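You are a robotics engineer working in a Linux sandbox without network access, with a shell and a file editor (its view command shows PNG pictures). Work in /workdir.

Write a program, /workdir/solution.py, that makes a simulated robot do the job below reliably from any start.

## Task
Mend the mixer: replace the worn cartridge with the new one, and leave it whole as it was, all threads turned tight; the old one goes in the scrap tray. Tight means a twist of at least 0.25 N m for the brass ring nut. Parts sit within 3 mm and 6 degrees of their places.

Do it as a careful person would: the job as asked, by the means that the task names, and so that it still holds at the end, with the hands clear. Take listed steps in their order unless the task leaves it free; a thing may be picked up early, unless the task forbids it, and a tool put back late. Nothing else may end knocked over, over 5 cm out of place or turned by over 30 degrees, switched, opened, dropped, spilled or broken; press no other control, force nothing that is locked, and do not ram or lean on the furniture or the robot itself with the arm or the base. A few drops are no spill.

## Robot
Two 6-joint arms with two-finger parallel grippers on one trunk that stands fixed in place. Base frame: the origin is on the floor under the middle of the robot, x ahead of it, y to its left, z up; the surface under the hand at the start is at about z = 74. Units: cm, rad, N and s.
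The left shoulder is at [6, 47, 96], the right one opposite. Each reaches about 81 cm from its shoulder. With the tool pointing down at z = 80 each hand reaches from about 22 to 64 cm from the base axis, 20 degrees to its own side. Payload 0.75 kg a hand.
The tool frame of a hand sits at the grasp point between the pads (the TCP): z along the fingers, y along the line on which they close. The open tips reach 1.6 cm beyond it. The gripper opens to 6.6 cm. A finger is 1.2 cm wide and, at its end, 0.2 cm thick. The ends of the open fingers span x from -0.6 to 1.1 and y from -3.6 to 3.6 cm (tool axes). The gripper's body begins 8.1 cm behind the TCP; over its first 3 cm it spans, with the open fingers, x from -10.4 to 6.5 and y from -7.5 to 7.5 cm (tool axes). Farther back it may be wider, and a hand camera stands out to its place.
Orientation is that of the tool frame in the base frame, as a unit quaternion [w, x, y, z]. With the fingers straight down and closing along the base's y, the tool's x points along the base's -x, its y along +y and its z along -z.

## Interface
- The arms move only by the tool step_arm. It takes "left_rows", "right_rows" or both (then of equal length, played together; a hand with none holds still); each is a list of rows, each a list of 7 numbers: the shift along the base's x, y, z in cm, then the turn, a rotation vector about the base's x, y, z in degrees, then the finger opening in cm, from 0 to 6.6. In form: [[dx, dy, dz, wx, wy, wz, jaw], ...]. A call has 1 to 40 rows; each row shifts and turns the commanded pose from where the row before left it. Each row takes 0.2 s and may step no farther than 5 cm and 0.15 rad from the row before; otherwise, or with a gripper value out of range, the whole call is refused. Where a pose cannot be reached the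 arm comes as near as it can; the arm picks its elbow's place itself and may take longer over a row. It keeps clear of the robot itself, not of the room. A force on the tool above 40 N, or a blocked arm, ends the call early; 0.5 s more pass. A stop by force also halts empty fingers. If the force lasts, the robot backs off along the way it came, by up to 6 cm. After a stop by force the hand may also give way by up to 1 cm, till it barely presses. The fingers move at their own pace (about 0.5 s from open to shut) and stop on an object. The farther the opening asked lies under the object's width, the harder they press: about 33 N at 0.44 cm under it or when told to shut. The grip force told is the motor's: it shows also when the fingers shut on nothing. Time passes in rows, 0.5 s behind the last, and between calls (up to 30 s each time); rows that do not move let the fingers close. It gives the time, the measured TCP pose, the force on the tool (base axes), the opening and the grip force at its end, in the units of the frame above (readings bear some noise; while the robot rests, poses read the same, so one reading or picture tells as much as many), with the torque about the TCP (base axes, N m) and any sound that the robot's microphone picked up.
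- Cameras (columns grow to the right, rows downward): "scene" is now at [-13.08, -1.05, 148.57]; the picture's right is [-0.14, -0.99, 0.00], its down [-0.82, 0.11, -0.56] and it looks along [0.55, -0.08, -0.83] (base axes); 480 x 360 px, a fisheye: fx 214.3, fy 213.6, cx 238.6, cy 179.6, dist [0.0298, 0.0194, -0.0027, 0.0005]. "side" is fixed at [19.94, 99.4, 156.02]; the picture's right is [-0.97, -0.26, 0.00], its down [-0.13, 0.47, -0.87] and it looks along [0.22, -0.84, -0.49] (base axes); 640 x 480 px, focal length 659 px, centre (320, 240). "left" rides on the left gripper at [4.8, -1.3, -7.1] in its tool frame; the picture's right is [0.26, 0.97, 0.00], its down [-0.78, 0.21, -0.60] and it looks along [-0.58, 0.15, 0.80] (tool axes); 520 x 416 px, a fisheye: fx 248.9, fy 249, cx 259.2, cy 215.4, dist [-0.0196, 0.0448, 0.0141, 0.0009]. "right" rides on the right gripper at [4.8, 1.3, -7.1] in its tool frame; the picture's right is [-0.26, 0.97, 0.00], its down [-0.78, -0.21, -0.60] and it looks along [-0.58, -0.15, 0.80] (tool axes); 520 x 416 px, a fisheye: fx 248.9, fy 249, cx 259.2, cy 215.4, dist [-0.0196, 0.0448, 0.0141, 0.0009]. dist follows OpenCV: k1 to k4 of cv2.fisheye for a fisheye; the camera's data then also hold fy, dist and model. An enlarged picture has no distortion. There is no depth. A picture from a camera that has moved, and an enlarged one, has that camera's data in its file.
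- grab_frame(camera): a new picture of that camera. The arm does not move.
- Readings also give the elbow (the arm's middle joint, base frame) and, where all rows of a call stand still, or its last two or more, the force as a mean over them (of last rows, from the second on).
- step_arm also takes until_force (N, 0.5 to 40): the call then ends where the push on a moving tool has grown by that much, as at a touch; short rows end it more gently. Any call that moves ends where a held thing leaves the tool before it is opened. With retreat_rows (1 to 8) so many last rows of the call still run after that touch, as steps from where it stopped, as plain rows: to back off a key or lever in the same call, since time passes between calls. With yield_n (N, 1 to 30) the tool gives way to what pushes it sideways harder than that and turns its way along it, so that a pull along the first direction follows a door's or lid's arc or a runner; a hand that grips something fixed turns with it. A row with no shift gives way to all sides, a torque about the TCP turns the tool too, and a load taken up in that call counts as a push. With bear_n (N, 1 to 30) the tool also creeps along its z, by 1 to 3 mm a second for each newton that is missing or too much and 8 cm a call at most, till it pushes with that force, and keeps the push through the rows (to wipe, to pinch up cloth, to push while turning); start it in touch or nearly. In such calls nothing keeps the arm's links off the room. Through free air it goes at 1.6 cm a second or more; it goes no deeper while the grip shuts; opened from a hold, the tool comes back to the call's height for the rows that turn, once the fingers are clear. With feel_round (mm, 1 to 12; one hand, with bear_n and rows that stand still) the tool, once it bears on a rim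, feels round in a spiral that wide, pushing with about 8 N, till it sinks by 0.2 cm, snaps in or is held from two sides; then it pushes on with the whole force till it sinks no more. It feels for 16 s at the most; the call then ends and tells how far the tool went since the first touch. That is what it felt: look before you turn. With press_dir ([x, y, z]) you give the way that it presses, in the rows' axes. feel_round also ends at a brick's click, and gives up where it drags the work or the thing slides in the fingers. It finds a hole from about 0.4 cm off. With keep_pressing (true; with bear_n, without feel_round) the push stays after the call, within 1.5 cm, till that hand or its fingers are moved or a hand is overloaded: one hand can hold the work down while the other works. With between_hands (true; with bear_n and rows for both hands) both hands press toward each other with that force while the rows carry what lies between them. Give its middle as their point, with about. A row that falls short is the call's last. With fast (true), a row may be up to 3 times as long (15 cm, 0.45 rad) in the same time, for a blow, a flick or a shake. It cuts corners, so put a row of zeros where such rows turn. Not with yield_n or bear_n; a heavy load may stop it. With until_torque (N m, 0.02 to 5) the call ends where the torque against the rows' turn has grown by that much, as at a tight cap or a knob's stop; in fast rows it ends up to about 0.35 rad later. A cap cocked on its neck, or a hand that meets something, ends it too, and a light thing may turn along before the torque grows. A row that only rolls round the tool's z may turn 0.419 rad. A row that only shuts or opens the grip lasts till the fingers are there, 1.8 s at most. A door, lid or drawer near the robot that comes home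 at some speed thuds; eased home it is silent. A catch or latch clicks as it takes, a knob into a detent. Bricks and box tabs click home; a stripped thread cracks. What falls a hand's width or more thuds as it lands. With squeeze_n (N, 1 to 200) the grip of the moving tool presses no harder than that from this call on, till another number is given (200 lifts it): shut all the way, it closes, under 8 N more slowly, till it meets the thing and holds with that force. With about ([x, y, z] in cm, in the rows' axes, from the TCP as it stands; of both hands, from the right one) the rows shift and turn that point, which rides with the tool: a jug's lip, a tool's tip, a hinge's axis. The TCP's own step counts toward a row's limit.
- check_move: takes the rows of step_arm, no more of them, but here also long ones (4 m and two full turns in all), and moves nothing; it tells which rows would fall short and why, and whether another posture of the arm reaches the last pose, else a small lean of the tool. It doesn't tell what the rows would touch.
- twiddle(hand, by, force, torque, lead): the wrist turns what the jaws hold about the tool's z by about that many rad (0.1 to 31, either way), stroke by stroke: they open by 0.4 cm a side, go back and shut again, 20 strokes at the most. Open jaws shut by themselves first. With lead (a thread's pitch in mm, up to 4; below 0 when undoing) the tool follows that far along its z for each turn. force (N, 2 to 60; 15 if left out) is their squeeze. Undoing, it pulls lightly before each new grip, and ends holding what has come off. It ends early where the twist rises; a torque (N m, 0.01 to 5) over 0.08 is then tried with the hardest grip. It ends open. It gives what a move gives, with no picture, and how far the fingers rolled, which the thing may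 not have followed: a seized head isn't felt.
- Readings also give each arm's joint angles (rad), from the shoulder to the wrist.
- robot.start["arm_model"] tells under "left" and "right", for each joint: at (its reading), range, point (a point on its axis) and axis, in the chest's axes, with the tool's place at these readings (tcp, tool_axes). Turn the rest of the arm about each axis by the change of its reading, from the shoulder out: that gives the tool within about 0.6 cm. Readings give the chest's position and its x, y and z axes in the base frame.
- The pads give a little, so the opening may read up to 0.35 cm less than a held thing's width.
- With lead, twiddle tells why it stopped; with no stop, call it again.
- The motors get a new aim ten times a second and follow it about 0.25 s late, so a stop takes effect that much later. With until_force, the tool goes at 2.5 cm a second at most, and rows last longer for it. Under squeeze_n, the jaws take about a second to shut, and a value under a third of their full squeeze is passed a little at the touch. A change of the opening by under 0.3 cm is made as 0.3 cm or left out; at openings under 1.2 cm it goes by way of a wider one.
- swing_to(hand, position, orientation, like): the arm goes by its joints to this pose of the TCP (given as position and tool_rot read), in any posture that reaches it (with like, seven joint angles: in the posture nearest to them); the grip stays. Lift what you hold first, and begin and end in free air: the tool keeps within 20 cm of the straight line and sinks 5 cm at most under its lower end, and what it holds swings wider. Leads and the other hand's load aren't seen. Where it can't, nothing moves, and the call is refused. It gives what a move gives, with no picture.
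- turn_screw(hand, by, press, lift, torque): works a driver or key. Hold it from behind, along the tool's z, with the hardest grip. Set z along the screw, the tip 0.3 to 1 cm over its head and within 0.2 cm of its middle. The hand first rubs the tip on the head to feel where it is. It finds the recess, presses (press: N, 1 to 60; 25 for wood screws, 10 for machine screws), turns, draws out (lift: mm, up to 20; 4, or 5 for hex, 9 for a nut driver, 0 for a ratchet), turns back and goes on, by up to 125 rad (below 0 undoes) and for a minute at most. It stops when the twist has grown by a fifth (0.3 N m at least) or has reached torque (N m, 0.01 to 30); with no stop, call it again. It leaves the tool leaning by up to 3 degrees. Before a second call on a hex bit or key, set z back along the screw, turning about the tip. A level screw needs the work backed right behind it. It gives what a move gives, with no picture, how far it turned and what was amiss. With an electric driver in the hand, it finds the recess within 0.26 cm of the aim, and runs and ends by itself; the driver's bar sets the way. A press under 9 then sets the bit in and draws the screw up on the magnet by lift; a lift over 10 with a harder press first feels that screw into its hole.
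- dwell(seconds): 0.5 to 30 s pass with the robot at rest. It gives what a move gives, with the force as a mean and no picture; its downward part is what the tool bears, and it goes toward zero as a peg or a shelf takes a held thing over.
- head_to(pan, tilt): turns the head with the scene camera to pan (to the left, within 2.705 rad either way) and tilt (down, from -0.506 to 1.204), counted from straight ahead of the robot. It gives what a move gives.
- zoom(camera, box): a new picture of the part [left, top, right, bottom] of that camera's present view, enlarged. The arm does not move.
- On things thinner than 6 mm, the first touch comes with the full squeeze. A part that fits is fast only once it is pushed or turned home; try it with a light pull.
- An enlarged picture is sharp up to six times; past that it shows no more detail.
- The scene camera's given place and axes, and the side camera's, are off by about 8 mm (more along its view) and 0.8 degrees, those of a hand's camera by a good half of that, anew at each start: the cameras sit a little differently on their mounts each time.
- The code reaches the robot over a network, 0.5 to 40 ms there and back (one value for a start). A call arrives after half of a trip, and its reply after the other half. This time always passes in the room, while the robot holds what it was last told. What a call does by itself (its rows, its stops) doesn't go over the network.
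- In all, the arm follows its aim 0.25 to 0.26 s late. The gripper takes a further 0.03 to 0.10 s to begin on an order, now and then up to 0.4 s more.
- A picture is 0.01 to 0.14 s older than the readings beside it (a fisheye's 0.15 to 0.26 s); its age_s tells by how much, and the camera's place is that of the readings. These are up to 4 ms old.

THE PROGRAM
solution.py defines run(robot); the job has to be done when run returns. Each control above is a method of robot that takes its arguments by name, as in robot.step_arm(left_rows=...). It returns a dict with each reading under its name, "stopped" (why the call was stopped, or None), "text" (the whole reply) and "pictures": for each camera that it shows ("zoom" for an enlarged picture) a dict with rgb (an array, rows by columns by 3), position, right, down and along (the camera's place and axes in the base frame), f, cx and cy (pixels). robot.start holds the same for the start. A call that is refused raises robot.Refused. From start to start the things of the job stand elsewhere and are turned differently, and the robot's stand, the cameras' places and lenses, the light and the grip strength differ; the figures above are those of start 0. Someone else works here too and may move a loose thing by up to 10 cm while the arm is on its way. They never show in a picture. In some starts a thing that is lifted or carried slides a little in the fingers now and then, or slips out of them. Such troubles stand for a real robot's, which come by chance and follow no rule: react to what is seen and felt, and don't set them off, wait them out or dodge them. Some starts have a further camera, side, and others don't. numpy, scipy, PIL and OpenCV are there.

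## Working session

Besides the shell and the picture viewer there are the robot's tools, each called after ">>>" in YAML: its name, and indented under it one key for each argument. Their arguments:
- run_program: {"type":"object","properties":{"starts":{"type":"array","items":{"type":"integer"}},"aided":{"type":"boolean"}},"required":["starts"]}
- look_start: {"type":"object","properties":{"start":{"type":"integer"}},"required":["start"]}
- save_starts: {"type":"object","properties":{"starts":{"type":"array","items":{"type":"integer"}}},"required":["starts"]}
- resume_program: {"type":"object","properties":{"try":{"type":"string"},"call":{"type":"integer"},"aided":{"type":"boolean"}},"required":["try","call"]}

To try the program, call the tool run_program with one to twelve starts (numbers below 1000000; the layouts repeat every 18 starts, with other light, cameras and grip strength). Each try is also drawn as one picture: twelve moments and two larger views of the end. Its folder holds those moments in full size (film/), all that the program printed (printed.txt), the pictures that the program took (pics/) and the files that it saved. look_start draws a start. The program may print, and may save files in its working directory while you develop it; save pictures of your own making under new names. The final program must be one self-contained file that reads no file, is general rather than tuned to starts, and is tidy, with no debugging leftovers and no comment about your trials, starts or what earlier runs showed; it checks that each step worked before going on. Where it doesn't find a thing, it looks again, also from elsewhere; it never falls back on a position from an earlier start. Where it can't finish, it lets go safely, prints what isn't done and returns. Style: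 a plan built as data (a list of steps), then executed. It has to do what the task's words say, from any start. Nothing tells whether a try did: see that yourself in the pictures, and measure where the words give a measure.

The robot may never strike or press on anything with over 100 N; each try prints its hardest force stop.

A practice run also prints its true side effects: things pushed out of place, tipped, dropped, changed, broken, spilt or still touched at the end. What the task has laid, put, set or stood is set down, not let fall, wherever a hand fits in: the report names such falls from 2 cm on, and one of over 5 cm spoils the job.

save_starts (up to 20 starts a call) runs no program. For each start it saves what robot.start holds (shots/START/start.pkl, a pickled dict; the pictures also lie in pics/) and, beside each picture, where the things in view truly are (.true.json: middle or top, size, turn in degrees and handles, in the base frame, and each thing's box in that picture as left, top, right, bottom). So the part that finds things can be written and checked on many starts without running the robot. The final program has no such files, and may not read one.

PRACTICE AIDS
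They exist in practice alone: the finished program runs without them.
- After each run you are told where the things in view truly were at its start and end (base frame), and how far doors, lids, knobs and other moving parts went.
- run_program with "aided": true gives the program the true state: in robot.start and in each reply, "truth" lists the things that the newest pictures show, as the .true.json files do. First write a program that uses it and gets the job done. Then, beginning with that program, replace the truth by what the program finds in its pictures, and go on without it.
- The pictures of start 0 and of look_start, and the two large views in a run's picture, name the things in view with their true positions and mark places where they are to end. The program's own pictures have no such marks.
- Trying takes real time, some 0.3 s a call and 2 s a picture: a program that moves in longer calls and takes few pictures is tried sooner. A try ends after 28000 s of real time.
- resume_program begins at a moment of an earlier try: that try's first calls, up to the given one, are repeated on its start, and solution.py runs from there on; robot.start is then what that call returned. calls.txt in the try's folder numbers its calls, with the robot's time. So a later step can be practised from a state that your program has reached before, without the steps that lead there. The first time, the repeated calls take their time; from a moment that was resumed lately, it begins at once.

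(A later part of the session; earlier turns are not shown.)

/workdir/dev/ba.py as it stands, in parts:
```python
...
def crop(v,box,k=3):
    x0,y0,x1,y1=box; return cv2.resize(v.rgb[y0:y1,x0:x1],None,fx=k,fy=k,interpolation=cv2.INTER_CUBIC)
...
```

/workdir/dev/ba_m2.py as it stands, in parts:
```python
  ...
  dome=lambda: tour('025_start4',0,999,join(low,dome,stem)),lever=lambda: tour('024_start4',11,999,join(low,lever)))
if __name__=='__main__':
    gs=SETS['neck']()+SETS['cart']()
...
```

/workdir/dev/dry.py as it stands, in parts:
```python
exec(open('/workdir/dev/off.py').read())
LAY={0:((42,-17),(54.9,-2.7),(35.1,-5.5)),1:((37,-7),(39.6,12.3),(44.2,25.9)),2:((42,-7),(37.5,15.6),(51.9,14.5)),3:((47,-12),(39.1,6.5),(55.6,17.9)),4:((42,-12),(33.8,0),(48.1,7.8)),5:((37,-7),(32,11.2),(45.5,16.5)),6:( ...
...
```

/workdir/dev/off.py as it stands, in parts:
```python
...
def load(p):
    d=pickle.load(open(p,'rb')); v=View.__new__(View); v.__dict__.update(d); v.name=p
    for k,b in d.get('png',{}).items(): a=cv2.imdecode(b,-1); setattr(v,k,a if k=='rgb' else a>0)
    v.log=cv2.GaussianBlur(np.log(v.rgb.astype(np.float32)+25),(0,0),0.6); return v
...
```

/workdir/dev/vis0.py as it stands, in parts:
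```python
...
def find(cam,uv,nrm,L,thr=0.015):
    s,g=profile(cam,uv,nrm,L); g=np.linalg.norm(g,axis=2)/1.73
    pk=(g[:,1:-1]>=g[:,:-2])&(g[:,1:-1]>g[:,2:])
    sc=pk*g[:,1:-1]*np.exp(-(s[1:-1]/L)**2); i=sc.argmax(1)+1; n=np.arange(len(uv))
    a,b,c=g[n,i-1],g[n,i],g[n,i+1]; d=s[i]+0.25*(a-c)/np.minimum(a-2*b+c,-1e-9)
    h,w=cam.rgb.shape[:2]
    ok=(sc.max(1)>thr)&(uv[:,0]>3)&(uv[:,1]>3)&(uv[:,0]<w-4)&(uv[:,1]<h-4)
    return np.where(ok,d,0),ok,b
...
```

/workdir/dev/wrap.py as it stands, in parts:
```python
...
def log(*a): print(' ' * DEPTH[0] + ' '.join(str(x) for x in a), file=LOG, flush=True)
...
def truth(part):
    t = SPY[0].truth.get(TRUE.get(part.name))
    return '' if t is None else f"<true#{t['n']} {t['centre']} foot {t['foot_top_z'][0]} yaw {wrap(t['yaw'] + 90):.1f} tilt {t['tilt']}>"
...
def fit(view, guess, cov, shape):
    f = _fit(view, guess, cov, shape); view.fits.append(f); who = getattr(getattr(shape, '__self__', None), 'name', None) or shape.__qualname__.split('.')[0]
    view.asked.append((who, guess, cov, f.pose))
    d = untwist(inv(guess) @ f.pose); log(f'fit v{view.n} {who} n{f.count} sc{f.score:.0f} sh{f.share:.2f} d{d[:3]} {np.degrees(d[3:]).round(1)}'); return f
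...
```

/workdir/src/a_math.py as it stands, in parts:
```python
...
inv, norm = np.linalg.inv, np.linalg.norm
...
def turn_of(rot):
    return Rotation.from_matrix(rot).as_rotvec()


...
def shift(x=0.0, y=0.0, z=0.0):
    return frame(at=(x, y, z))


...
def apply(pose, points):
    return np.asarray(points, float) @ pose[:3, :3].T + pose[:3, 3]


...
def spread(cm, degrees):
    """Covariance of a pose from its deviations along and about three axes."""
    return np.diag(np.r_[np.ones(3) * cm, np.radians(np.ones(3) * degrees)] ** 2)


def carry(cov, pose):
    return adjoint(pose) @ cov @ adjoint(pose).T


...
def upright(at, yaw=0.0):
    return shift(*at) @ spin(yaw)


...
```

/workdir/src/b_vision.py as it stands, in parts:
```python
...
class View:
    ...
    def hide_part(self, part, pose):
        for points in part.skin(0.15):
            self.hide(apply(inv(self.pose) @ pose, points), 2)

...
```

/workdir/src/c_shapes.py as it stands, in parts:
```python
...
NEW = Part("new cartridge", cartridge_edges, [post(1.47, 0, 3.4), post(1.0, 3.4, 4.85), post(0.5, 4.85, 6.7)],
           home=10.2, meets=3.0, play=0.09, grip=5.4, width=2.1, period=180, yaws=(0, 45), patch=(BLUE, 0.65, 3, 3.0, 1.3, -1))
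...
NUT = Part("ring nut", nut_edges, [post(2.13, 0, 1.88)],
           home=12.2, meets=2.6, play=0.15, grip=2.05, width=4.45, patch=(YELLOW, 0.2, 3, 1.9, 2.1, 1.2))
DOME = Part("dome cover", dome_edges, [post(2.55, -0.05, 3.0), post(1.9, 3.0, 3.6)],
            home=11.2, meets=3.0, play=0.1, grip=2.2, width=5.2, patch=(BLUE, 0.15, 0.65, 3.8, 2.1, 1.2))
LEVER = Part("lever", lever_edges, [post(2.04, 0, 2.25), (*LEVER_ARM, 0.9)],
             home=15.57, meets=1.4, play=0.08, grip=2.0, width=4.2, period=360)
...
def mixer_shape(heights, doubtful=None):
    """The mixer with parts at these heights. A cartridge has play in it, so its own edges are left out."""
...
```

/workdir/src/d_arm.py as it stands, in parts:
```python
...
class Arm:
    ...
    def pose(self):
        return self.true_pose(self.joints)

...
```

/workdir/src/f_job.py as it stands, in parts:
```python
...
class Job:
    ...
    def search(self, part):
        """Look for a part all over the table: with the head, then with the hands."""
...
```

```bash
cd /workdir && cat dev/wrap.py dev/s.sh dev/bias.py dev/off.py dev/slides.py
```

```text
import pickle, sys, io, time, traceback
from PIL import Image
np.set_printoptions(precision=2, suppress=True, linewidth=200)
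LOG = open('log.txt', 'w'); DEPTH = [0]; SPY = [None]
RESUME = None
def log(*a): print(' ' * DEPTH[0] + ' '.join(str(x) for x in a), file=LOG, flush=True)
PARTS = {p.name: p for p in (MIXER, NEW, WORN, NUT, DOME, LEVER, TRAY)}
TRUE = {'new cartridge': 'new cartridge', 'worn cartridge': 'worn cartridge', 'ring nut': 'brass ring nut', 'dome cover': 'dome cover', 'lever': 'mixer lever', 'scrap tray': 'scrap tray'}
class Spy:
    def __init__(s, robot):
        s.r = robot; s.start = robot.start; s.Refused = robot.Refused; s.truth = {}; s.n = 0; s.take(robot.start); s.clock = 0
    def take(s, r):
        for t in r.get('truth') or []:
            if 'centre' in t: s.truth[t['name']] = dict(t, n=s.n)
    def __getattr__(s, name):
        f = getattr(s.r, name)
        def call(**kw):
            r = f(**kw); s.n += 1; s.take(r); s.clock = r.get('clock', s.clock)
            if 'clock' in r and name != 'head_to':
                h = kw.get('hand') or ('left' if 'left_rows' in kw else 'right')
                std = ('clock', 'left_', 'right_', 'chest', 'head pan', 'left joints', 'right joints')
                ex = ' | '.join(l for l in r['text'].split('\n') if not l.startswith(std))
                o = {k: v for k, v in kw.items() if not k.endswith('rows') and k != 'hand'}
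                rows = np.array(kw.get(h + '_rows', [[0] * 7]))
                if name == 'dwell':
                    log(f"#{s.n} dwel gap={r['right_finger_gap']},{r['left_finger_gap']} {ex[:300] if 'heard' in ex else ''}")
                else:
                    log(f"#{s.n} {h[0]} n{len(rows)} d{rows[:,:3].sum(0)} w{rows[:,3:6].sum(0).round(1)} {o or ''} t={r['clock']} p={r[h+'_position']} F={r[h+'_ft_force']} Tz={r[h+'_wrist_torque'][2]} gap={r[h+'_finger_gap']} gf={r[h+'_gripper_force']} {ex[:300]}")
            return r
        return call
def truth(part):
    t = SPY[0].truth.get(TRUE.get(part.name))
    return '' if t is None else f"<true#{t['n']} {t['centre']} foot {t['foot_top_z'][0]} yaw {wrap(t['yaw'] + 90):.1f} tilt {t['tilt']}>"
def pstr(T): return f"{T[:3,3]} z{np.degrees(T[:2,2]).round(1)} yaw {heading(T):.1f}"
def show(a):
    if isinstance(a, (Part, Arm)): return a.name
    if isinstance(a, np.ndarray): return pstr(a) if a.shape == (4, 4) else str(a)
    if isinstance(a, (View, Fit, Head)) or callable(a): return type(a).__name__
    if isinstance(a, float): return f'{a:.2f}'
    return str(a)[:60]
def traced(cls, name, after=None, quiet=False):
    f = getattr(cls, name)
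    def g(s, *a, **k):
        if not quiet: log('>', name, getattr(s, 'name', ''), *[show(x) for x in a], *[f'{p}={show(x)}' for p, x in k.items()], f'@{SPY[0].n}')
        DEPTH[0] += 1
        try:
            r = f(s, *a, **k)
            if after: after(s, r, *a, **k)
            return r
        except Trouble as e:
            if not getattr(e, 'told', 0): log('!!', e); e.told = 1
            raise
        finally: DEPTH[0] -= 1
    g.__name__ = name; setattr(cls, name, g)
VIEWS = []
def draw(view):
    im = view.rgb.copy(); im[view.hidden] = im[view.hidden] * 0.8 + np.array([0, 0, 40])
    for f in view.fits:
        if f.count:
            for u, g in zip(f.pixels, f.matches): cv2.circle(im, tuple(int(a) for a in np.round(u * 16)), 14, (int(255 * (1 - g)), int(255 * g), 0), -1, cv2.LINE_AA, 4)
    return im
def flush():
    for v in VIEWS:
        Image.fromarray(draw(v)).save(f'v{v.n}.jpg', quality=88)
        d = {k: x for k, x in v.__dict__.items() if k not in ('log', 'fits', 'rgb', 'hidden', 'rim')}
        d['png'] = {k: cv2.imencode('.png', getattr(v, k).astype(np.uint8))[1] for k in ('rgb', 'hidden', 'rim')}
        pickle.dump(d, open(f'v{v.n}.pkl', 'wb'))
    VIEWS.clear()
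_init = View.__init__
def init(s, picture):
    _init(s, picture); s.fits = []; s.asked = []; s.n = SPY[0].n; s.truth = dict(SPY[0].truth)
    if s.n: VIEWS.append(s)
View.__init__ = init
_fit = fit
def fit(view, guess, cov, shape):
    f = _fit(view, guess, cov, shape); view.fits.append(f); who = getattr(getattr(shape, '__self__', None), 'name', None) or shape.__qualname__.split('.')[0]
    view.asked.append((who, guess, cov, f.pose))
    d = untwist(inv(guess) @ f.pose); log(f'fit v{view.n} {who} n{f.count} sc{f.score:.0f} sh{f.share:.2f} d{d[:3]} {np.degrees(d[3:]).round(1)}'); return f
def a_sight(s, r, camera, part, *a): log('= sight', part.name, r and pstr(s.bench.places[part]), truth(part))
def a_hold(s, r, *a):
    log('= hold', s.held.name, pstr(inv(s.hold) ), 'at', pstr(s.pose @ s.hold), truth(s.held))
def a_settle(s, r, pose, tip=0.0, *a, **k): log('= miss', ((s.pose - pose) @ [0, 0, tip, 1])[:3], f'{apart(s.pose, pose)[1]:.2f}')
def a_place(s, r, *a): log('= place', r, 'err', np.degrees(s.errors[:6]).round(1), s.errors[6:9], 'tool', pstr(s.pose @ DOWN))
def a_lower(s, r, *a): log(f'= z {s.pose[2,3]:.2f} strain {s.strain:.2f}', *([pstr(s.pose @ s.hold)] if s.held else []))
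def a_survey(s, r): log('= mixer', pstr(s.bench.mixer), truth(DOME), [f'{-apply(inv(b), s.bench.mixer[:3,3])[0]:.1f}/{heading(b):.0f}' for b in s.bench.borders])
AFTER = {'sight': a_sight, 'survey': a_survey}
for n, f in list(vars(Job).items()):
    if callable(f) and n not in ('__init__', 'park', 'clear_of_mixer', 'locate', 'grip_nut'): traced(Job, n, AFTER.get(n))
def a_round(s, r, c, k): log('= round', c - apply(s.pose, (PAD, 0, 0)))
traced(Arm, 'roll_round', a_round, True); traced(Arm, 'measure_hold', a_hold, True); traced(Arm, 'settle', a_settle); traced(Arm, 'learn_place', a_place, True); traced(Arm, 'lower', a_lower, True)
PLAN = [(n, getattr(Job, f.__name__), *a) for n, f, *a in PLAN]
class P(pickle.Pickler):
    def persistent_id(s, o):
        return 'robot' if isinstance(o, Spy) else o.name if isinstance(o, Part) else 'Job' if o is Job else None
def state(job):
    d = lambda o, skip=(): {k: v for k, v in o.__dict__.items() if k not in skip}
    return dict(arms=[d(a, ('reply', 'wide')) for a in job.arms], bench=job.bench and d(job.bench), job=d(job, ('arms', 'bench', 'head', 'main')), n=SPY[0].n,
                wide=job.head and d(job.head.wide, ('fits',)))
_attempt = attempt
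def attempt(job, name, step, *things):
    flush(); k = [p[0] for p in PLAN].index(name); log(f'==== {k} {name} @{SPY[0].n} t={SPY[0].clock}')
    P(open(f'ck{SPY[0].n}.pkl', 'wb')).dump(dict(state(job), step=k))
    return _attempt(job, name, step, *things)
def restored(path):
    class U(pickle.Unpickler):
        def persistent_load(s, i): return SPY[0] if i == 'robot' else PARTS[i]
    d = U(open(path, 'rb')).load()
    def make(cls, dd): o = cls.__new__(cls); o.__dict__.update(dd); return o
    job = make(Job, d['job']); job.arms = [make(Arm, dict(a, stirred=True)) for a in d['arms']]; job.main = job.arms[0]; job.bench = make(Bench, d['bench'])
    job.head = make(Head, dict(robot=SPY[0], wide=make(View, dict(d['wide'], fits=[])))); SPY[0].n = d['n']
    return job, d['step']
_run = run
def run(robot):
    global Job, PLAN
    SPY[0] = Spy(robot)
    try:
        if RESUME:
            job, k = restored(RESUME[0])
            for step in PLAN[k:RESUME[1]]:
                if not attempt(job, *step): print('FAILED', step[0]); break
        else: _run(SPY[0])
    except Exception:
        log(traceback.format_exc()); print(traceback.format_exc()[-600:])
    finally:
        log(f'==== end @{SPY[0].n} t={SPY[0].clock}'); flush()
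#!/bin/bash
# s.sh LOG FROM TO [pattern] : compact excerpt between call numbers
python3 - "$@" <<'P'
import sys,re
f,a,b=sys.argv[1],int(sys.argv[2]),int(sys.argv[3]); pat=sys.argv[4] if len(sys.argv)>4 else '.'
n=0
for l in open(f if f.endswith('txt') else f+'/log.txt'):
    m=re.match(r' *(#|fit v)(\d+)',l) or re.search(r'(@)(\d+)',l)
    if m: n=int(m.group(2))
    if a<=n<=b and re.search(pat,l) and not re.match(r' *#\d+ dwel gap=\S+ *$',l):
        l=re.sub(r'\s+',' ',l.strip()).replace('[ ','[').replace(' ]',']').replace(', ',' ').replace('d[0. 0. 0.] ','').replace('w[0. 0. 0.] ','')
        l=re.sub(r' t=[\d.]+ p=\[[^\]]*\]','',l); print(l[:260])
P
import sys,re,numpy as np
np.set_printoptions(precision=2,suppress=True)
H={'new':3.39,'ring':1.0,'dome':2.0}
for d in sys.argv[1:]:
    out={}; tool=0
    for l in open(d+'/log.txt'):
        m=re.search(r'= mixer \[([^\]]*)\].*true#\d+ \[([^\]]*)\]',l)
        if m: M=np.array(m.group(1).split(),float); T=np.array(m.group(2).split(','),float)
        m=re.search(r'= place.*tool .* yaw (\S+)',l)
        if m: tool=np.radians(float(m.group(1)))
        m=re.search(r'= hold (new|ring|dome) \w+ .* at \[([^\]]*)\] z\[([^\]]*)\] yaw (\S+) <true#\d+ \[([^\]]*)\]',l)
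        if m:
            e=np.array(m.group(2).split(),float); t=np.array(m.group(5).split(','),float); e+=H[m.group(1)]*np.r_[np.radians(np.array(m.group(3).split(),float)),1]
            if np.hypot(*(e-M)[:2])<1 and e[2]-H[m.group(1)]<90:
                b=(e-[*M[:2],0])-(t-[*T[:2],0]); c,s=np.cos(tool),np.sin(tool); out.setdefault(m.group(1),[]).append([c*b[0]+s*b[1],-s*b[0]+c*b[1],b[2]])
    print(d[5:].ljust(12),' '.join(f'{k} n{len(v)} {np.mean(v,0)}'.ljust(30) for k,v in out.items()))
import sys,pickle,glob,json,time
for f in sorted(glob.glob('/workdir/src/*.py')): exec(compile(open(f).read(),f,'exec'))
from PIL import Image
np.set_printoptions(precision=2,suppress=True,linewidth=200)
def load(p):
    d=pickle.load(open(p,'rb')); v=View.__new__(View); v.__dict__.update(d); v.name=p
    for k,b in d.get('png',{}).items(): a=cv2.imdecode(b,-1); setattr(v,k,a if k=='rgb' else a>0)
    v.log=cv2.GaussianBlur(np.log(v.rgb.astype(np.float32)+25),(0,0),0.6); return v
SC=[f'/workdir/runs/033_start{k}' for k in range(12)]+[f'/workdir/runs/034_start{k}' for k in range(30,36)]
def sheet(ims,cols,out='/tmp/m.png'):
    h=max(i.shape[0] for i in ims); w=max(i.shape[1] for i in ims); ims=[np.pad(i,((0,h-i.shape[0]),(0,w-i.shape[1]),(0,0))) for i in ims]
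    while len(ims)%cols: ims.append(0*ims[0])
    Image.fromarray(np.vstack([np.hstack(ims[i:i+cols]) for i in range(0,len(ims),cols)]).astype(np.uint8)).save(out)
def drawfit(v,f,size=400,pad=15):
    p=f.pixels; c=(p.min(0)+p.max(0))/2; h=(p.max(0)-p.min(0)).max()+2*pad; x0,y0=c-h/2; k=size/h
    im=cv2.warpAffine(v.rgb,np.array([[k,0,-x0*k],[0,k,-y0*k]]),(size,size),flags=cv2.INTER_CUBIC)
    for u,g in zip(p,f.matches): cv2.circle(im,tuple(int(a) for a in np.round((u-[x0,y0])*k*16)),14,(int(255*(1-g)),int(255*g),0),-1,cv2.LINE_AA,4)
    return im
import sys,re,numpy as np
for d in sys.argv[1:]:
    last=None; out=[]; mv=0; t=0; t0=0; tot=0; path=0
    for l in open(d+'/log.txt'):
        m=re.search(r'#(\d+) [rl] n(\d+) .* t=([\d.]+)',l)
        if m: t=float(m.group(3)); mv+=int(m.group(2))
        if re.search(r'> (take|let_go) ',l): last=None
        if 'slipped out' in l: out.append('SLIP:'+l.split('the ')[1][:4])
        m=re.search(r'= hold (\w+) ?\w* \[([^\]]*)\] z\[([^\]]*)\] yaw (\S+) at \[([^\]]*)\].*true#(\d+)',l)
        if m:
            v=np.array(m.group(2).split()+m.group(3).split()+[m.group(4)],float); z=float(m.group(5).split()[2])
            if last is not None:
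                e=v-last; e[5]=(e[5]+180)%360-180; tot+=t-t0
                if abs(e[:3]).max()>.1 or abs(e[3:]).max()>1.5: out.append(f'{m.group(1)[:4]}@{m.group(6)} z{z:.0f} dz{e[2]:.1f} t{np.hypot(*e[3:5]):.0f} y{e[5]:.0f} ({mv}r)')
            last=v; mv=0; t0=t
    print(d[5:],f'{tot:.0f}s',' | '.join(out))
```

```bash
cd /workdir && python3 dev/bias.py runs/038_start{0,1,2,3,4,5,6,7,8,9,10,11} runs/035_start14; grep -n "====" runs/038_start8/log.txt; grep "= mixer" runs/038_start8/log.txt
```

```text
038_start0   new n2 [ 0.01 -0.   -0.03]     ring n1 [ 0.01 -0.03  0.02]    dome n2 [ 0.06 -0.02 -0.01]   
038_start1   new n4 [-0.13  0.19  0.02]     ring n1 [-0.18  0.11  0.04]    dome n21 [-0.12  0.1   0.02]  
038_start2   new n2 [ 0.02 -0.02  0.  ]     ring n1 [-0.06 -0.08 -0.02]    dome n3 [-0.03 -0.06 -0.11]   
038_start3   new n2 [ 0.08 -0.01 -0.02]     ring n1 [ 0.04 -0.03 -0.03]    dome n3 [ 0.02 -0.02 -0.03]   
038_start4   new n6 [ 0.13  0.01 -0.09]     ring n1 [ 0.09  0.04 -0.08]    dome n1 [ 0.09  0.08 -0.17]   
038_start5   new n2 [ 0.14 -0.08 -0.01]     ring n3 [ 0.06 -0.08  0.07]    dome n1 [ 0.09 -0.06  0.08]   
038_start6   new n2 [-0.06 -0.08 -0.02]     ring n1 [0.07 0.01 0.  ]       dome n1 [ 0.02  0.04 -0.03]   
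038_start7   
038_start8   new n4 [ 0.21  0.01 -0.02]    
038_start9   new n2 [ 0.    0.05 -0.03]     ring n1 [0.05 0.03 0.04]       dome n1 [ 0.04  0.05 -0.06]   
038_start10  
038_start11  new n4 [ 0.2  -0.16 -0.06]     ring n2 [ 0.1  -0.05 -0.  ]    dome n1 [ 0.16  0.02 -0.02]   
035_start14  new n4 [-0.06 -0.1  -0.04]     ring n4 [-0.07 -0.06 -0.01]    dome n4 [-0.09 -0.07 -0.05]   
1:==== 0 find the mixer @0 t=0
9:==== 1 find the new cartridge @7 t=7.2
16:==== 2 find the scrap tray @9 t=7.2
27:==== 3 calibrate the hands @12 t=7.2
71:==== 4 take the lever off @36 t=54.7
140:==== 5 take the dome cover off @77 t=117.4
226:==== 6 take the ring nut off @131 t=205.9
414:==== 7 put the worn cartridge in the scrap tray @258 t=466.1
568:==== 8 put the new cartridge in @346 t=612.9
878:==== 12 take the hands away @527 t=923.9
881:==== end @528 t=928.6
 = mixer [ 41.25 -12.22  74.  ] z[0. 0.] yaw -35.3 <true#7 [42.0, -12.0, 87.2] foot 85.2 yaw -35.0 tilt 0> ['17.0/179', '16.1/-91', '15.4/-3']
```

```bash
cd /workdir && dev/s.sh runs/038_start8 365 410 | cut -c1-230
```

```text
#365 l n6 d[0.29 -0.24 5.25] w[-1. -1.1 0.1] F=[1.5 -1.7 -8.6] Tz=-0.01 gap=1.97 gf=29.8
fit v370 new cartridge n176 sc91 sh0.52 d[-0.05 -0.05 -0.1] [0.1 -0. -0.1]
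fit v371 new cartridge n184 sc90 sh0.50 d[0.05 -0.02 0.09] [-0. -0. 0.5]
= hold new cartridge [-0.05 0.04 5.65] z[-15. -0.6] yaw 0.7 at [51.21 5.86 76.59] z[1.4 -0.7] yaw 134.2 <true#371 [51.9 6.1 80.0] foot 76.6 yaw -45.0 tilt 1>
> set_aside left right (0,) @371
> set_down left [29.65 4.98 74.] z[0. 0.] yaw 105.0 @371
> travel left [29.62 4.92 82.85] z[4.4 -14.3] yaw 105.7 @371
#372 l n27 d[-22.07 -0.79 -1.36] w[0.3 0.4 -29.8] F=[1.2 -1.5 5.1] Tz=-0.06 gap=1.97 gf=29.9
fit v377 new cartridge n175 sc96 sh0.55 d[-0.03 0.03 -0.03] [0.1 0.3 0.7]
fit v378 new cartridge n185 sc108 sh0.59 d[0.06 0.01 0.03] [-0.1 -0.2 -0.1]
= hold new cartridge [-0.09 0. 5.65] z[-14.8 -0.4] yaw 0.1 at [29.76 4.92 77.82] z[-0.1 0.5] yaw 105.5 <true#378 [30.3 4.9 81.2] foot 77.8 yaw -75.0 tilt 0>
> settle left [29.67 4.89 80.45] z[4.2 -14.2] yaw 105.1 tip=5.40 within=0.25 tries=3 @378
#379 l n1 d[-0.37 -0.49 -0.03] w[0.4 -0.3 -1.7] F=[-6.5 11.3 1.3] Tz=0.0 gap=1.97 gf=30.3
#380 l n9 d[0.4 0.59 -3.] w[0.1 0.5 1.5] F=[1.2 -3.2 4.5] Tz=-0.06 gap=1.97 gf=29.5
#381 l n10 d[-0.04 0.07 -0.3] w[0.6 0.2 -0.] F=[1.4 -2.5 4.3] Tz=-0.07 gap=1.97 gf=30.2
= miss [0.1 -0.19 0.01] 0.35
#382 l n2 d[-0.02 0.01 -0.91] w[-0. 0. -0.] F=[-0.4 0.0 8.8] Tz=-0.06 gap=1.97 gf=30.0
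= z 79.62 strain 0.07 [29.75 4.77 73.97] z[0. 0.] yaw 104.9
#383 l n1 d[-0.01 0. -0.25] w[-0. 0. -0.] F=[2.4 -1.7 10.3] Tz=-0.1 gap=1.97 gf=29.9
= z 79.62 strain 0.32 [29.79 4.7 73.97] z[-0.1 0.2] yaw 104.9
> let_go left 4.20 @383
#384 l n1 d[0.01 -0.01 0.32] w[0. -0. 0.] F=[1.6 -5.0 6.5] Tz=-0.04 gap=1.97 gf=29.7
= z 79.62 strain 0.00 [29.79 4.7 73.97] z[-0.1 0.2] yaw 104.9
#385 l n2 F=[-2.1 0.9 -0.4] Tz=-0.02 gap=4.15 gf=0.0
> rise left 4.00 @385
#386 l n6 d[0.3 -0.37 5.25] w[-1.2 -0.9 0.2] F=[-0.1 -0.3 -9.0] Tz=0.09 gap=4.15 gf=0.2
> sight left new cartridge @386
fit v391 new cartridge n235 sc106 sh0.45 d[0.18 -0.38 -0.06] [-0. -0.1 13.2]
fit v391 new cartridge n235 sc102 sh0.45 d[-0.14 -0.4 -0.06] [-0.1 -0.1 -30.9]
fit v392 new cartridge n235 sc101 sh0.43 d[-0. 0.01 0.] [0.1 0.1 0.7]
= sight new cartridge [29.78 4.7 74.] z[0. 0.] yaw 103.7 <true#392 [30.4 4.7 77.4] foot 74.0 yaw -75.0 tilt 0>
> pick_up right new cartridge (0,) @392
> take right new cartridge (0,) @392
> reach_for right new cartridge (0,) @392
> travel right [29.84 4.94 85.] z[0. 0.] yaw -105.0 4.20 @392
#393 l n18 d[-3.51 39.22 22.39] w[4.5 12.6 75.8] F=[-2.0 -0.4 -7.4] Tz=0.04 gap=4.15 gf=0.1
#394 r n27 d[2.49 47.61 -21.79] w[-0.6 1.7 74.8] F=[1.8 2.9 4.7] Tz=-0.01 gap=4.15 gf=0.0
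> sight right new cartridge @394
fit v399 new cartridge n243 sc116 sh0.48 d[0.08 0.23 -0.05] [-0.5 -0. 13.]
fit v399 new cartridge n242 sc112 sh0.47 d[0.22 0.07 -0.04] [-0.7 0. -29.9]
fit v400 new cartridge n243 sc93 sh0.39 d[-0. 0.04 0.] [0.4 -0.1 5.]
= sight new cartridge [30.25 4.78 74.] z[0. 0.] yaw 107.9 <true#400 [30.4 4.7 77.4] foot 74.0 yaw -75.0 tilt 0>
> settle right [30.31 5.02 82.4] z[0. 0.] yaw -105.0 within=0.08 @400
#401 r n2 d[1.04 0.32 3.52] w[3.1 -0.9 -0.] F=[5.0 8.9 -4.4] Tz=0.0 gap=4.15 gf=0.1
#402 r n10 d[-0.77 -0.04 -5.78] w[-2.8 0.4 -0.] F=[1.8 3.3 4.2] Tz=0.01 gap=4.15 gf=0.1
#403 r n14 d[-0.12 0.01 -0.51] w[-0.6 0.4 0.] F=[2.3 3.1 4.6] Tz=0.01 gap=4.15 gf=0.1
#404 r n14 d[0.21 -0.14 -0.12] w[-0.2 0.2 -0.2] F=[0.4 -0.1 3.4] Tz=0.08 gap=4.15 gf=0.0
#405 r n14 d[-0.18 0.03 0.02] w[0.1 -0.2 0.1] F=[0.5 1.8 4.7] Tz=-0.02 gap=4.15 gf=0.1
= miss [0.07 -0. 0.14] 0.17
> sight right new cartridge @405
fit v408 new cartridge n235 sc108 sh0.46 d[0.01 0.41 -0.01] [0.1 -0.2 14.7]
fit v408 new cartridge n236 sc105 sh0.46 d[0.3 0.25 -0.02] [-0.3 -0.3 -30.]
fit v409 new cartridge n234 sc88 sh0.38 d[-0.02 -0.02 0.01] [-0.2 0.1 2.6]
= sight new cartridge [30.23 4.77 74.] z[0. 0.] yaw 107.3 <true#409 [30.4 4.7 77.4] foot 74.0 yaw -75.0 tilt 0>
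#410 r n6 d[-0.02 -0.07 -3.] w[-0. -0. -0.1] F=[0.5 1.6 3.2] Tz=0.01 gap=4.15 gf=0.0
= z 79.59 strain 0.19
```

```bash
cd /workdir && dev/s.sh runs/038_start8 411 450 'fit|= |>' | cut -c1-230 | head -70
```

```text
> rise right 3.50 @411
fit v417 new cartridge n153 sc78 sh0.51 d[0.1 -0.25 -0.] [-0.9 0.2 -4.2]
fit v418 new cartridge n175 sc72 sh0.42 d[0.03 0.08 0.02] [0.8 -0.1 1.7]
= hold new cartridge [0.04 -0.01 5.49] z[-0.2 -0.] yaw 150.3 at [30.1 4.59 76.77] z[0.4 1.] yaw 104.7 <true#418 [30.3 4.4 80.2] foot 76.7 yaw -75.0 tilt 1>
> enter new cartridge @418
> travel right [41.22 -12.2 94.59] z[0.1 -0.1] yaw -65.0 @418
> sight_mixer right @419
fit v423 mixer_shape n221 sc133 sh0.60 d[0.13 0.05 0.04] [-0. -0.1 -0.1]
= place True err [1. -0.3 0. -2.3 -3. 4.6] [-1.5 -1.04 -0.19] tool [41.26 -12.07 94.75] z[0.1 0.1] yaw 115.0
fit v423 new cartridge n153 sc83 sh0.55 d[-0.03 0.01 -0.14] [0.6 0.5 -0.4]
fit v424 new cartridge n177 sc76 sh0.43 d[0.04 0.02 0.06] [-0.4 -0.5 0.2]
= hold new cartridge [0.03 -0.02 5.57] z[-0.1 -0.2] yaw 150.5 at [41.25 -12.12 89.17] z[0.3 0.2] yaw 144.6 <true#424 [42.1 -12.1 92.6] foot 89.1 yaw -35.0 tilt 0>
> settle right [41.23 -12.19 93.22] z[0.2 0.1] yaw -64.9 5.40 0.06 @424
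= miss [0.03 -0.04 0.18] 0.08
> sight_mixer right @429
fit v433 mixer_shape n194 sc118 sh0.61 d[-0.01 -0.03 0.04] [-0. 0.1 -0.]
= place True err [1. -0.3 0. -2.3 -3.1 4.6] [-1.5 -1.04 -0.19] tool [41.26 -12.31 93.09] z[-0.2 0.1] yaw 114.9
fit v433 new cartridge n154 sc84 sh0.55 d[-0.01 -0.01 -0.05] [0.3 0.1 -0.3]
fit v434 new cartridge n176 sc75 sh0.43 d[-0.01 0.02 0.08] [-0.3 -0.2 1.6]
= hold new cartridge [0.04 -0.03 5.55] z[-0.1 -0.2] yaw 149.1 at [41.28 -12.38 87.54] z[0. 0.2] yaw 145.8 <true#434 [42.1 -12.3 90.9] foot 87.5 yaw -35.0 tilt 0>
> settle right [41.23 -12.18 93.2] z[0.2 0.1] yaw -66.2 5.40 0.06 @434
= miss [0.02 -0.01 0.11] 0.37
> sight_mixer right @438
fit v443 mixer_shape n198 sc123 sh0.62 d[-0.05 0.03 0.02] [0. 0.1 0.]
= place True err [1. -0.3 0.1 -2.4 -3.1 4.6] [-1.51 -1.03 -0.2] tool [41.21 -12.29 93.14] z[-0.3 -0.] yaw 113.8
fit v443 new cartridge n153 sc82 sh0.53 d[-0.01 -0.02 -0.1] [0.5 0.4 -1.4]
fit v444 new cartridge n178 sc77 sh0.44 d[0.01 0.02 0.09] [-0.5 -0.4 0.6]
= hold new cartridge [0.04 -0.03 5.56] z[-0.1 -0.2] yaw 150.0 at [41.24 -12.34 87.58] z[-0.1 0.1] yaw 143.9 <true#444 [42.1 -12.3 91.0] foot 87.6 yaw -36.0 tilt 0>
> settle right [41.22 -12.18 93.21] z[0.2 0.1] yaw -65.3 5.40 0.06 @444
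= miss [0.02 0. -0.01] 0.19
> sight_mixer right @449
```

```bash
cd /workdir && python3 - <<'E'
from PIL import Image
ims=[Image.open(f'runs/038_start8/v{n}.jpg') for n in (443,444)]+[Image.open(f'runs/038_start8/v443.jpg').crop((150,100,400,350)).resize((750,750),Image.BICUBIC)]
print([i.size for i in ims])
W=Image.new('RGB',(520+750,416+ims[1].size[1]))
W.paste(ims[0],(0,0)); W.paste(ims[1],(0,416)); W.paste(ims[2],(520,0)); W.save('/tmp/m.png')
E
```

```text
[(520, 416), (520, 520), (750, 750)]
```

View /tmp/m.png

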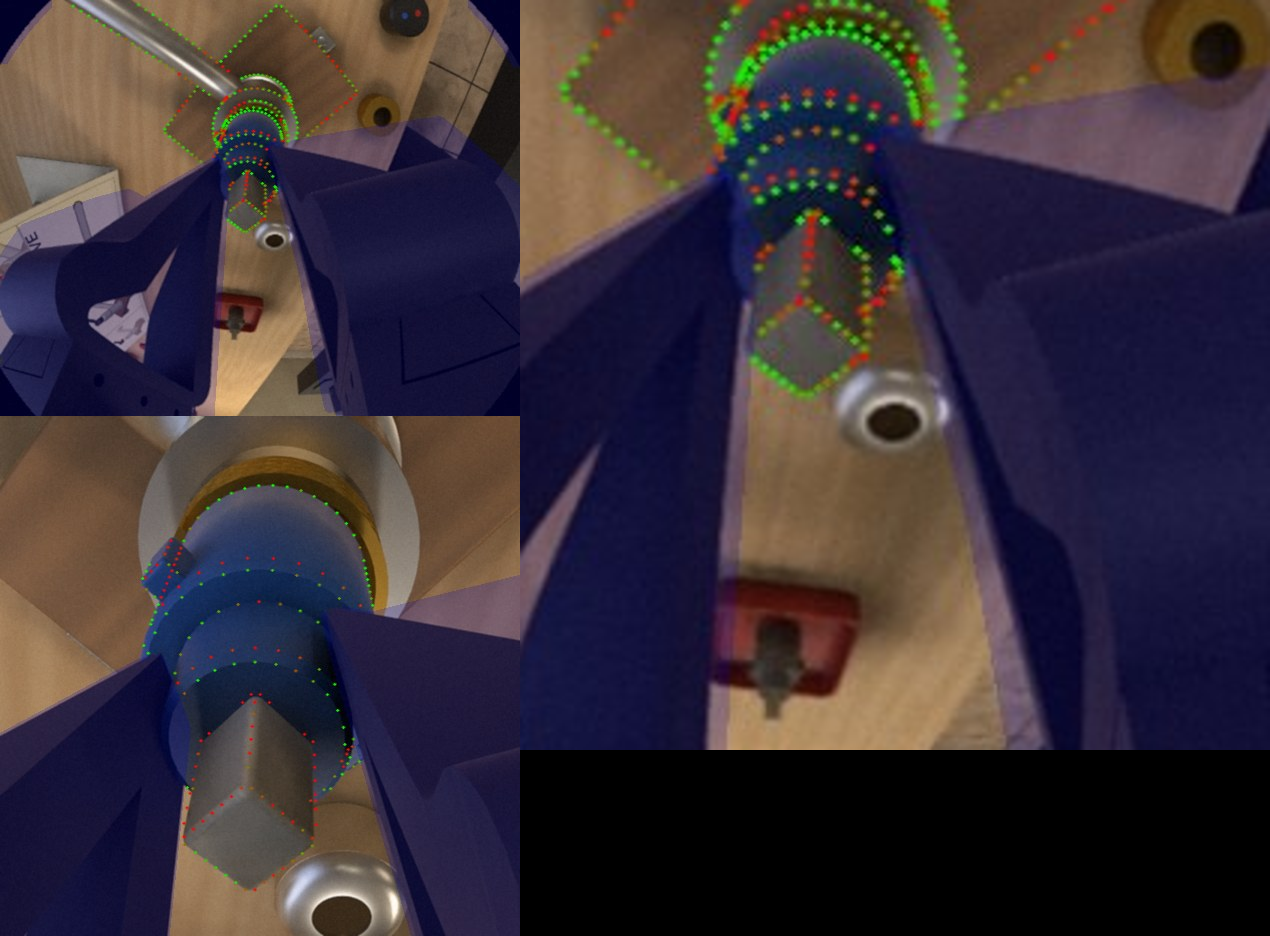

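```bash
cd /workdir && cat > dev/b2.py <<'E'
exec(open('/workdir/dev/off.py').read())
import re,os
P={p.name:p for p in (NEW,NUT,DOME,LEVER)}
TR={'new cartridge':'new cartridge','ring nut':'brass ring nut','dome cover':'dome cover','lever':'mixer lever'}
H={NEW:3.39,NUT:1.0,DOME:2.0}
SEATED={NEW:{},NUT:{NEW:NEW.home},DOME:{NEW:NEW.home,NUT:NUT.home},LEVER:{NEW:NEW.home,NUT:NUT.home,DOME:DOME.home}}
def cases(run):
    L=open(run+'/log.txt').read()
    m=re.search(r'= mixer \[([^\]]*)\] z\S+ \S+ yaw (\S+) <true#\d+ \[([^\]]*)\]',L); M=upright(np.array(m.group(1).split(),float),float(m.group(2))); T=np.array(m.group(3).split(','),float)
    L=L[L.find('==== 8'):] if '==== 8' in L else ''
    for m in re.finditer(r'fit v(\d+) mixer_shape[^\n]*\n *= place True[^\n]*\n *fit v\1 (new cartridge|ring nut|dome cover|lever) [^\n]*\n *fit v(\d+) \2[^\n]*\n *= hold',L):
        w,z=load(f'{run}/v{m.group(1)}.pkl'),load(f'{run}/v{m.group(3)}.pkl'); part=P[m.group(2)]
        yield part,w,z,M,T
if __name__=='__main__':
  for run in sys.argv[1:]:
    for part,w,z,M,T in cases(run):
        if part is LEVER: continue
        t=np.array(z.truth[TR[part.name]]['centre'])-[*T[:2],74]
        mix_w=w.asked[0][3]; part_w=w.asked[1][3]; part_z=z.swivel@z.asked[0][3]
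        if t[2]-H[part]>15: continue
        def rel(m,p): return M[:3,:3]@apply(inv(m)@p,(0,0,H[part]))-t
        ekf=inv(w.pose)@M
        z.hide_part(part,z.pose@z.asked[0][3])
        cov=carry(spread((0.15,0.15,0.01),(0.02,0.02,0.02)),shift(z=12))
        f=fit(z,inv(z.swivel)@ekf,cov,mixer_shape(SEATED[part]))
        print(run[-7:],part.name[:4],w.n,'ekf/z',rel(ekf,part_z),'wide/z',rel(mix_w,part_z),'wide/wide',rel(mix_w,part_w),'zoom/zoom',rel(z.swivel@f.pose,part_z),f'{f.count} {f.share:.2f}')
E
python3 dev/b2.py runs/038_start{8,1,11,5,4,0,9} | awk '{k=$1 $2; if (c[k]++<2) print}'
```

```text
_start8 new  433 ekf/z [ 0.03 -0.05 -0.01] wide/z [ 0.02 -0.04 -0.03] wide/wide [ 0.03  0.   -0.1 ] zoom/zoom [ 0.04 -0.04 -0.01] 88 0.68
_start8 new  443 ekf/z [-0.01  0.03 -0.06] wide/z [-0.01  0.03 -0.06] wide/wide [ 0.01  0.08 -0.15] zoom/zoom [-0.    0.04 -0.05] 98 0.69
_start1 new  361 ekf/z [-0.    0.04 -0.01] wide/z [-0.    0.03 -0.01] wide/wide [ 0.02  0.05 -0.04] zoom/zoom [ 0.01  0.04 -0.01] 107 0.68
_start1 new  371 ekf/z [-0.01  0.02  0.01] wide/z [-0.01  0.01  0.01] wide/wide [ 0.    0.04 -0.04] zoom/zoom [-0.    0.01  0.01] 120 0.73
_start1 dome 555 ekf/z [0.01 0.04 0.01] wide/z [0.02 0.05 0.01] wide/wide [0.02 0.06 0.  ] zoom/zoom [0.03 0.04 0.01] 92 0.71
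_start1 dome 564 ekf/z [0.01 0.05 0.03] wide/z [0.02 0.05 0.03] wide/wide [0.02 0.05 0.02] zoom/zoom [0.01 0.03 0.03] 91 0.75
start11 new  374 ekf/z [-0.01  0.   -0.05] wide/z [-0.01  0.01 -0.05] wide/wide [ 0.02  0.05 -0.11] zoom/zoom [-0.    0.02 -0.05] 97 0.56
start11 new  382 ekf/z [-0.01  0.01 -0.1 ] wide/z [-0.    0.01 -0.09] wide/wide [ 0.03  0.05 -0.15] zoom/zoom [ 0.    0.02 -0.1 ] 106 0.59
start11 ring 438 ekf/z [-0.01 -0.04 -0.02] wide/z [-0.02 -0.03 -0.02] wide/wide [-0.01 -0.03 -0.01] zoom/zoom [-0.01 -0.04 -0.01] 84 0.65
start11 dome 554 ekf/z [-0.01  0.08 -0.02] wide/z [-0.01  0.08 -0.02] wide/wide [ 0.03  0.1  -0.05] zoom/zoom [-0.02  0.06 -0.02] 80 0.66
_start5 new  392 ekf/z [ 0.04  0.03 -0.02] wide/z [ 0.04  0.04 -0.01] wide/wide [ 0.08  0.05 -0.08] zoom/zoom [ 0.04  0.02 -0.02] 108 0.65
_start5 new  403 ekf/z [ 0.02  0.07 -0.02] wide/z [ 0.03  0.08 -0.02] wide/wide [ 0.07  0.08 -0.07] zoom/zoom [ 0.02  0.07 -0.02] 111 0.67
_start5 ring 450 ekf/z [-0.05 -0.04  0.05] wide/z [-0.05 -0.05  0.06] wide/wide [-0.07 -0.07  0.09] zoom/zoom [-0.05 -0.04  0.05] 78 0.72
_start5 ring 457 ekf/z [0.02 0.01 0.09] wide/z [0.02 0.01 0.09] wide/wide [ 0.01 -0.02  0.13] zoom/zoom [0.03 0.01 0.09] 80 0.77
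_start5 dome 589 ekf/z [-0.04  0.02  0.04] wide/z [-0.04  0.03  0.04] wide/wide [-0.02  0.04  0.01] zoom/zoom [-0.04  0.01  0.03] 78 0.73
_start4 new  322 ekf/z [ 0.03 -0.03 -0.03] wide/z [ 0.02 -0.03 -0.03] wide/wide [ 0.03 -0.04 -0.02] zoom/zoom [ 0.02 -0.03 -0.02] 111 0.71
_start4 new  331 ekf/z [ 0.02 -0.02 -0.01] wide/z [ 0.02 -0.   -0.01] wide/wide [0.04 0.01 0.01] zoom/zoom [ 0.03 -0.   -0.  ] 110 0.67
_start4 dome 522 ekf/z [-0.05  0.03 -0.11] wide/z [-0.05  0.04 -0.11] wide/wide [-0.04  0.04 -0.13] zoom/zoom [-0.07  0.02 -0.11] 90 0.69
_start0 new  288 ekf/z [-0.01 -0.   -0.03] wide/z [-0.01 -0.01 -0.03] wide/wide [ 0.01 -0.02 -0.09] zoom/zoom [-0.01 -0.01 -0.03] 98 0.76
_start0 new  297 ekf/z [ 0.03 -0.01 -0.05] wide/z [ 0.03 -0.01 -0.06] wide/wide [ 0.06 -0.02 -0.11] zoom/zoom [ 0.04 -0.03 -0.06] 104 0.77
_start0 ring 336 ekf/z [-0.04 -0.05  0.01] wide/z [-0.04 -0.04  0.01] wide/wide [-0.05 -0.03  0.01] zoom/zoom [-0.04 -0.04  0.01] 80 0.75
_start0 dome 454 ekf/z [-0.06  0.    0.01] wide/z [-0.06  0.01  0.01] wide/wide [-0.04  0.01 -0.03] zoom/zoom [-0.06 -0.01  0.01] 78 0.82
_start0 dome 462 ekf/z [-0.02 -0.03 -0.01] wide/z [-0.01 -0.03 -0.01] wide/wide [ 0.01 -0.01 -0.03] zoom/zoom [-0.02 -0.03 -0.01] 79 0.82
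_start9 new  369 ekf/z [-0.02 -0.03 -0.05] wide/z [-0.02 -0.03 -0.05] wide/wide [ 0.   -0.02 -0.08] zoom/zoom [-0.02 -0.04 -0.05] 110 0.77
_start9 dome 532 ekf/z [ 0.01  0.01 -0.05] wide/z [ 0.02  0.01 -0.06] wide/wide [ 0.04  0.02 -0.07] zoom/zoom [ 0.01  0.01 -0.05] 91 0.63
```

```bash
cd /workdir && cat > dev/b3.py <<'E'
exec(open('/workdir/dev/off.py').read())
class U(pickle.Unpickler):
    def persistent_load(s,i): return i
    def find_class(s,m,n):
        return globals()[n] if n in globals() and m not in ('numpy','builtins') and not m.startswith('numpy') else super().find_class(m,n)
np.set_printoptions(precision=3)
for k in range(12):
    d=U(open(f'runs/038_start{k}/ck0.pkl','rb')).load()
    print(k,*[(a['name'],a['seat'][:3,3],np.degrees(turn_of(a['seat'][:3,:3])).round(2)) for a in d['arms']])
E
python3 dev/b3.py; python3 - <<'E'
import pickle,glob
d=pickle.load(open(sorted(glob.glob('/workdir/shots/*/start.pkl'))[0],'rb'))
print({k:v for k,v in d['pictures']['right'].items() if k!='rgb'})
print({k:v for k,v in d.items() if k.startswith('right')})
E
```

```text
0 ('right', array([ 4.796,  1.142, -7.092]), array([-25.57, -33.36, 100.95])) ('left', array([ 4.75 , -1.238, -7.16 ]), array([-31.13, -23.85,  72.51]))
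1 ('right', array([ 4.781,  1.432, -7.124]), array([-25.62, -33.38, 100.85])) ('left', array([ 4.816, -1.327, -7.166]), array([-31.18, -23.88,  72.48]))
2 ('right', array([ 4.935,  1.334, -7.077]), array([-25.73, -33.39, 100.81])) ('left', array([ 4.764, -1.292, -7.149]), array([-31.24, -23.98,  72.43]))
3 ('right', array([ 4.822,  1.138, -7.093]), array([-25.68, -33.41, 100.78])) ('left', array([ 4.792, -1.239, -7.16 ]), array([-31.21, -24.01,  72.35]))
4 ('right', array([ 4.756,  1.198, -7.075]), array([-25.72, -33.27, 100.84])) ('left', array([ 4.792, -1.26 , -7.09 ]), array([-31.32, -23.95,  72.39]))
5 ('right', array([ 4.847,  1.162, -7.111]), array([-25.59, -33.41, 100.7 ])) ('left', array([ 4.758, -1.233, -7.117]), array([-31.06, -23.99,  72.4 ]))
6 ('right', array([ 4.775,  1.136, -7.101]), array([-25.82, -33.48, 100.78])) ('left', array([ 4.839, -1.23 , -7.135]), array([-31.26, -24.15,  72.29]))
7 ('right', array([ 4.662,  1.277, -7.052]), array([-25.68, -33.52, 100.73])) ('left', array([ 4.828, -1.255, -7.142]), array([-31.08, -24.11,  72.43]))
8 ('right', array([ 4.695,  1.242, -7.123]), array([-25.59, -33.41, 100.87])) ('left', array([ 4.808, -1.259, -7.129]), array([-31.15, -23.92,  72.47]))
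9 ('right', array([ 4.7  ,  1.256, -7.092]), array([-25.57, -33.52, 100.79])) ('left', array([ 4.835, -1.225, -7.111]), array([-31.08, -23.97,  72.37]))
10 ('right', array([ 4.919,  1.315, -7.077]), array([-25.81, -33.5 , 100.75])) ('left', array([ 4.742, -1.279, -7.101]), array([-31.18, -23.97,  72.39]))
11 ('right', array([ 4.749,  1.133, -7.092]), array([-25.55, -33.35, 100.77])) ('left', array([ 4.804, -1.238, -7.14 ]), array([-31.15, -23.87,  72.38]))
{'position': array([ 28.67, -23.96, 116.91]), 'right': array([ 0.2546,  0.967 , -0.0107]), 'down': array([ 0.7828, -0.1995,  0.5894]), 'along': array([ 0.5678, -0.1585, -0.8077]), 'f': 248.9, 'cx': 259.2, 'cy': 215.4, 'fy': 249.0, 'dist': array([-0.0196,  0.0448,  0.0141,  0.0009]), 'model': 'fisheye', 'age_s': 0.216}
{'right_position': [33.4, -25.14, 109.78], 'right_tool_rot': [-0.005, -0.002, 1.0, -0.004], 'right_ft_force': [-0.2, -1.2, 0.0], 'right_wrist_torque': [-0.02, 0.07, 0.04], 'right_finger_gap': 6.61, 'right_gripper_force': 0.1, 'right_joint angles': [0.674, -0.014, 0.0, 1.461, 0.0, 1.709, 0.67], 'right_elbow': [10.31, -43.51, 126.09]}
```

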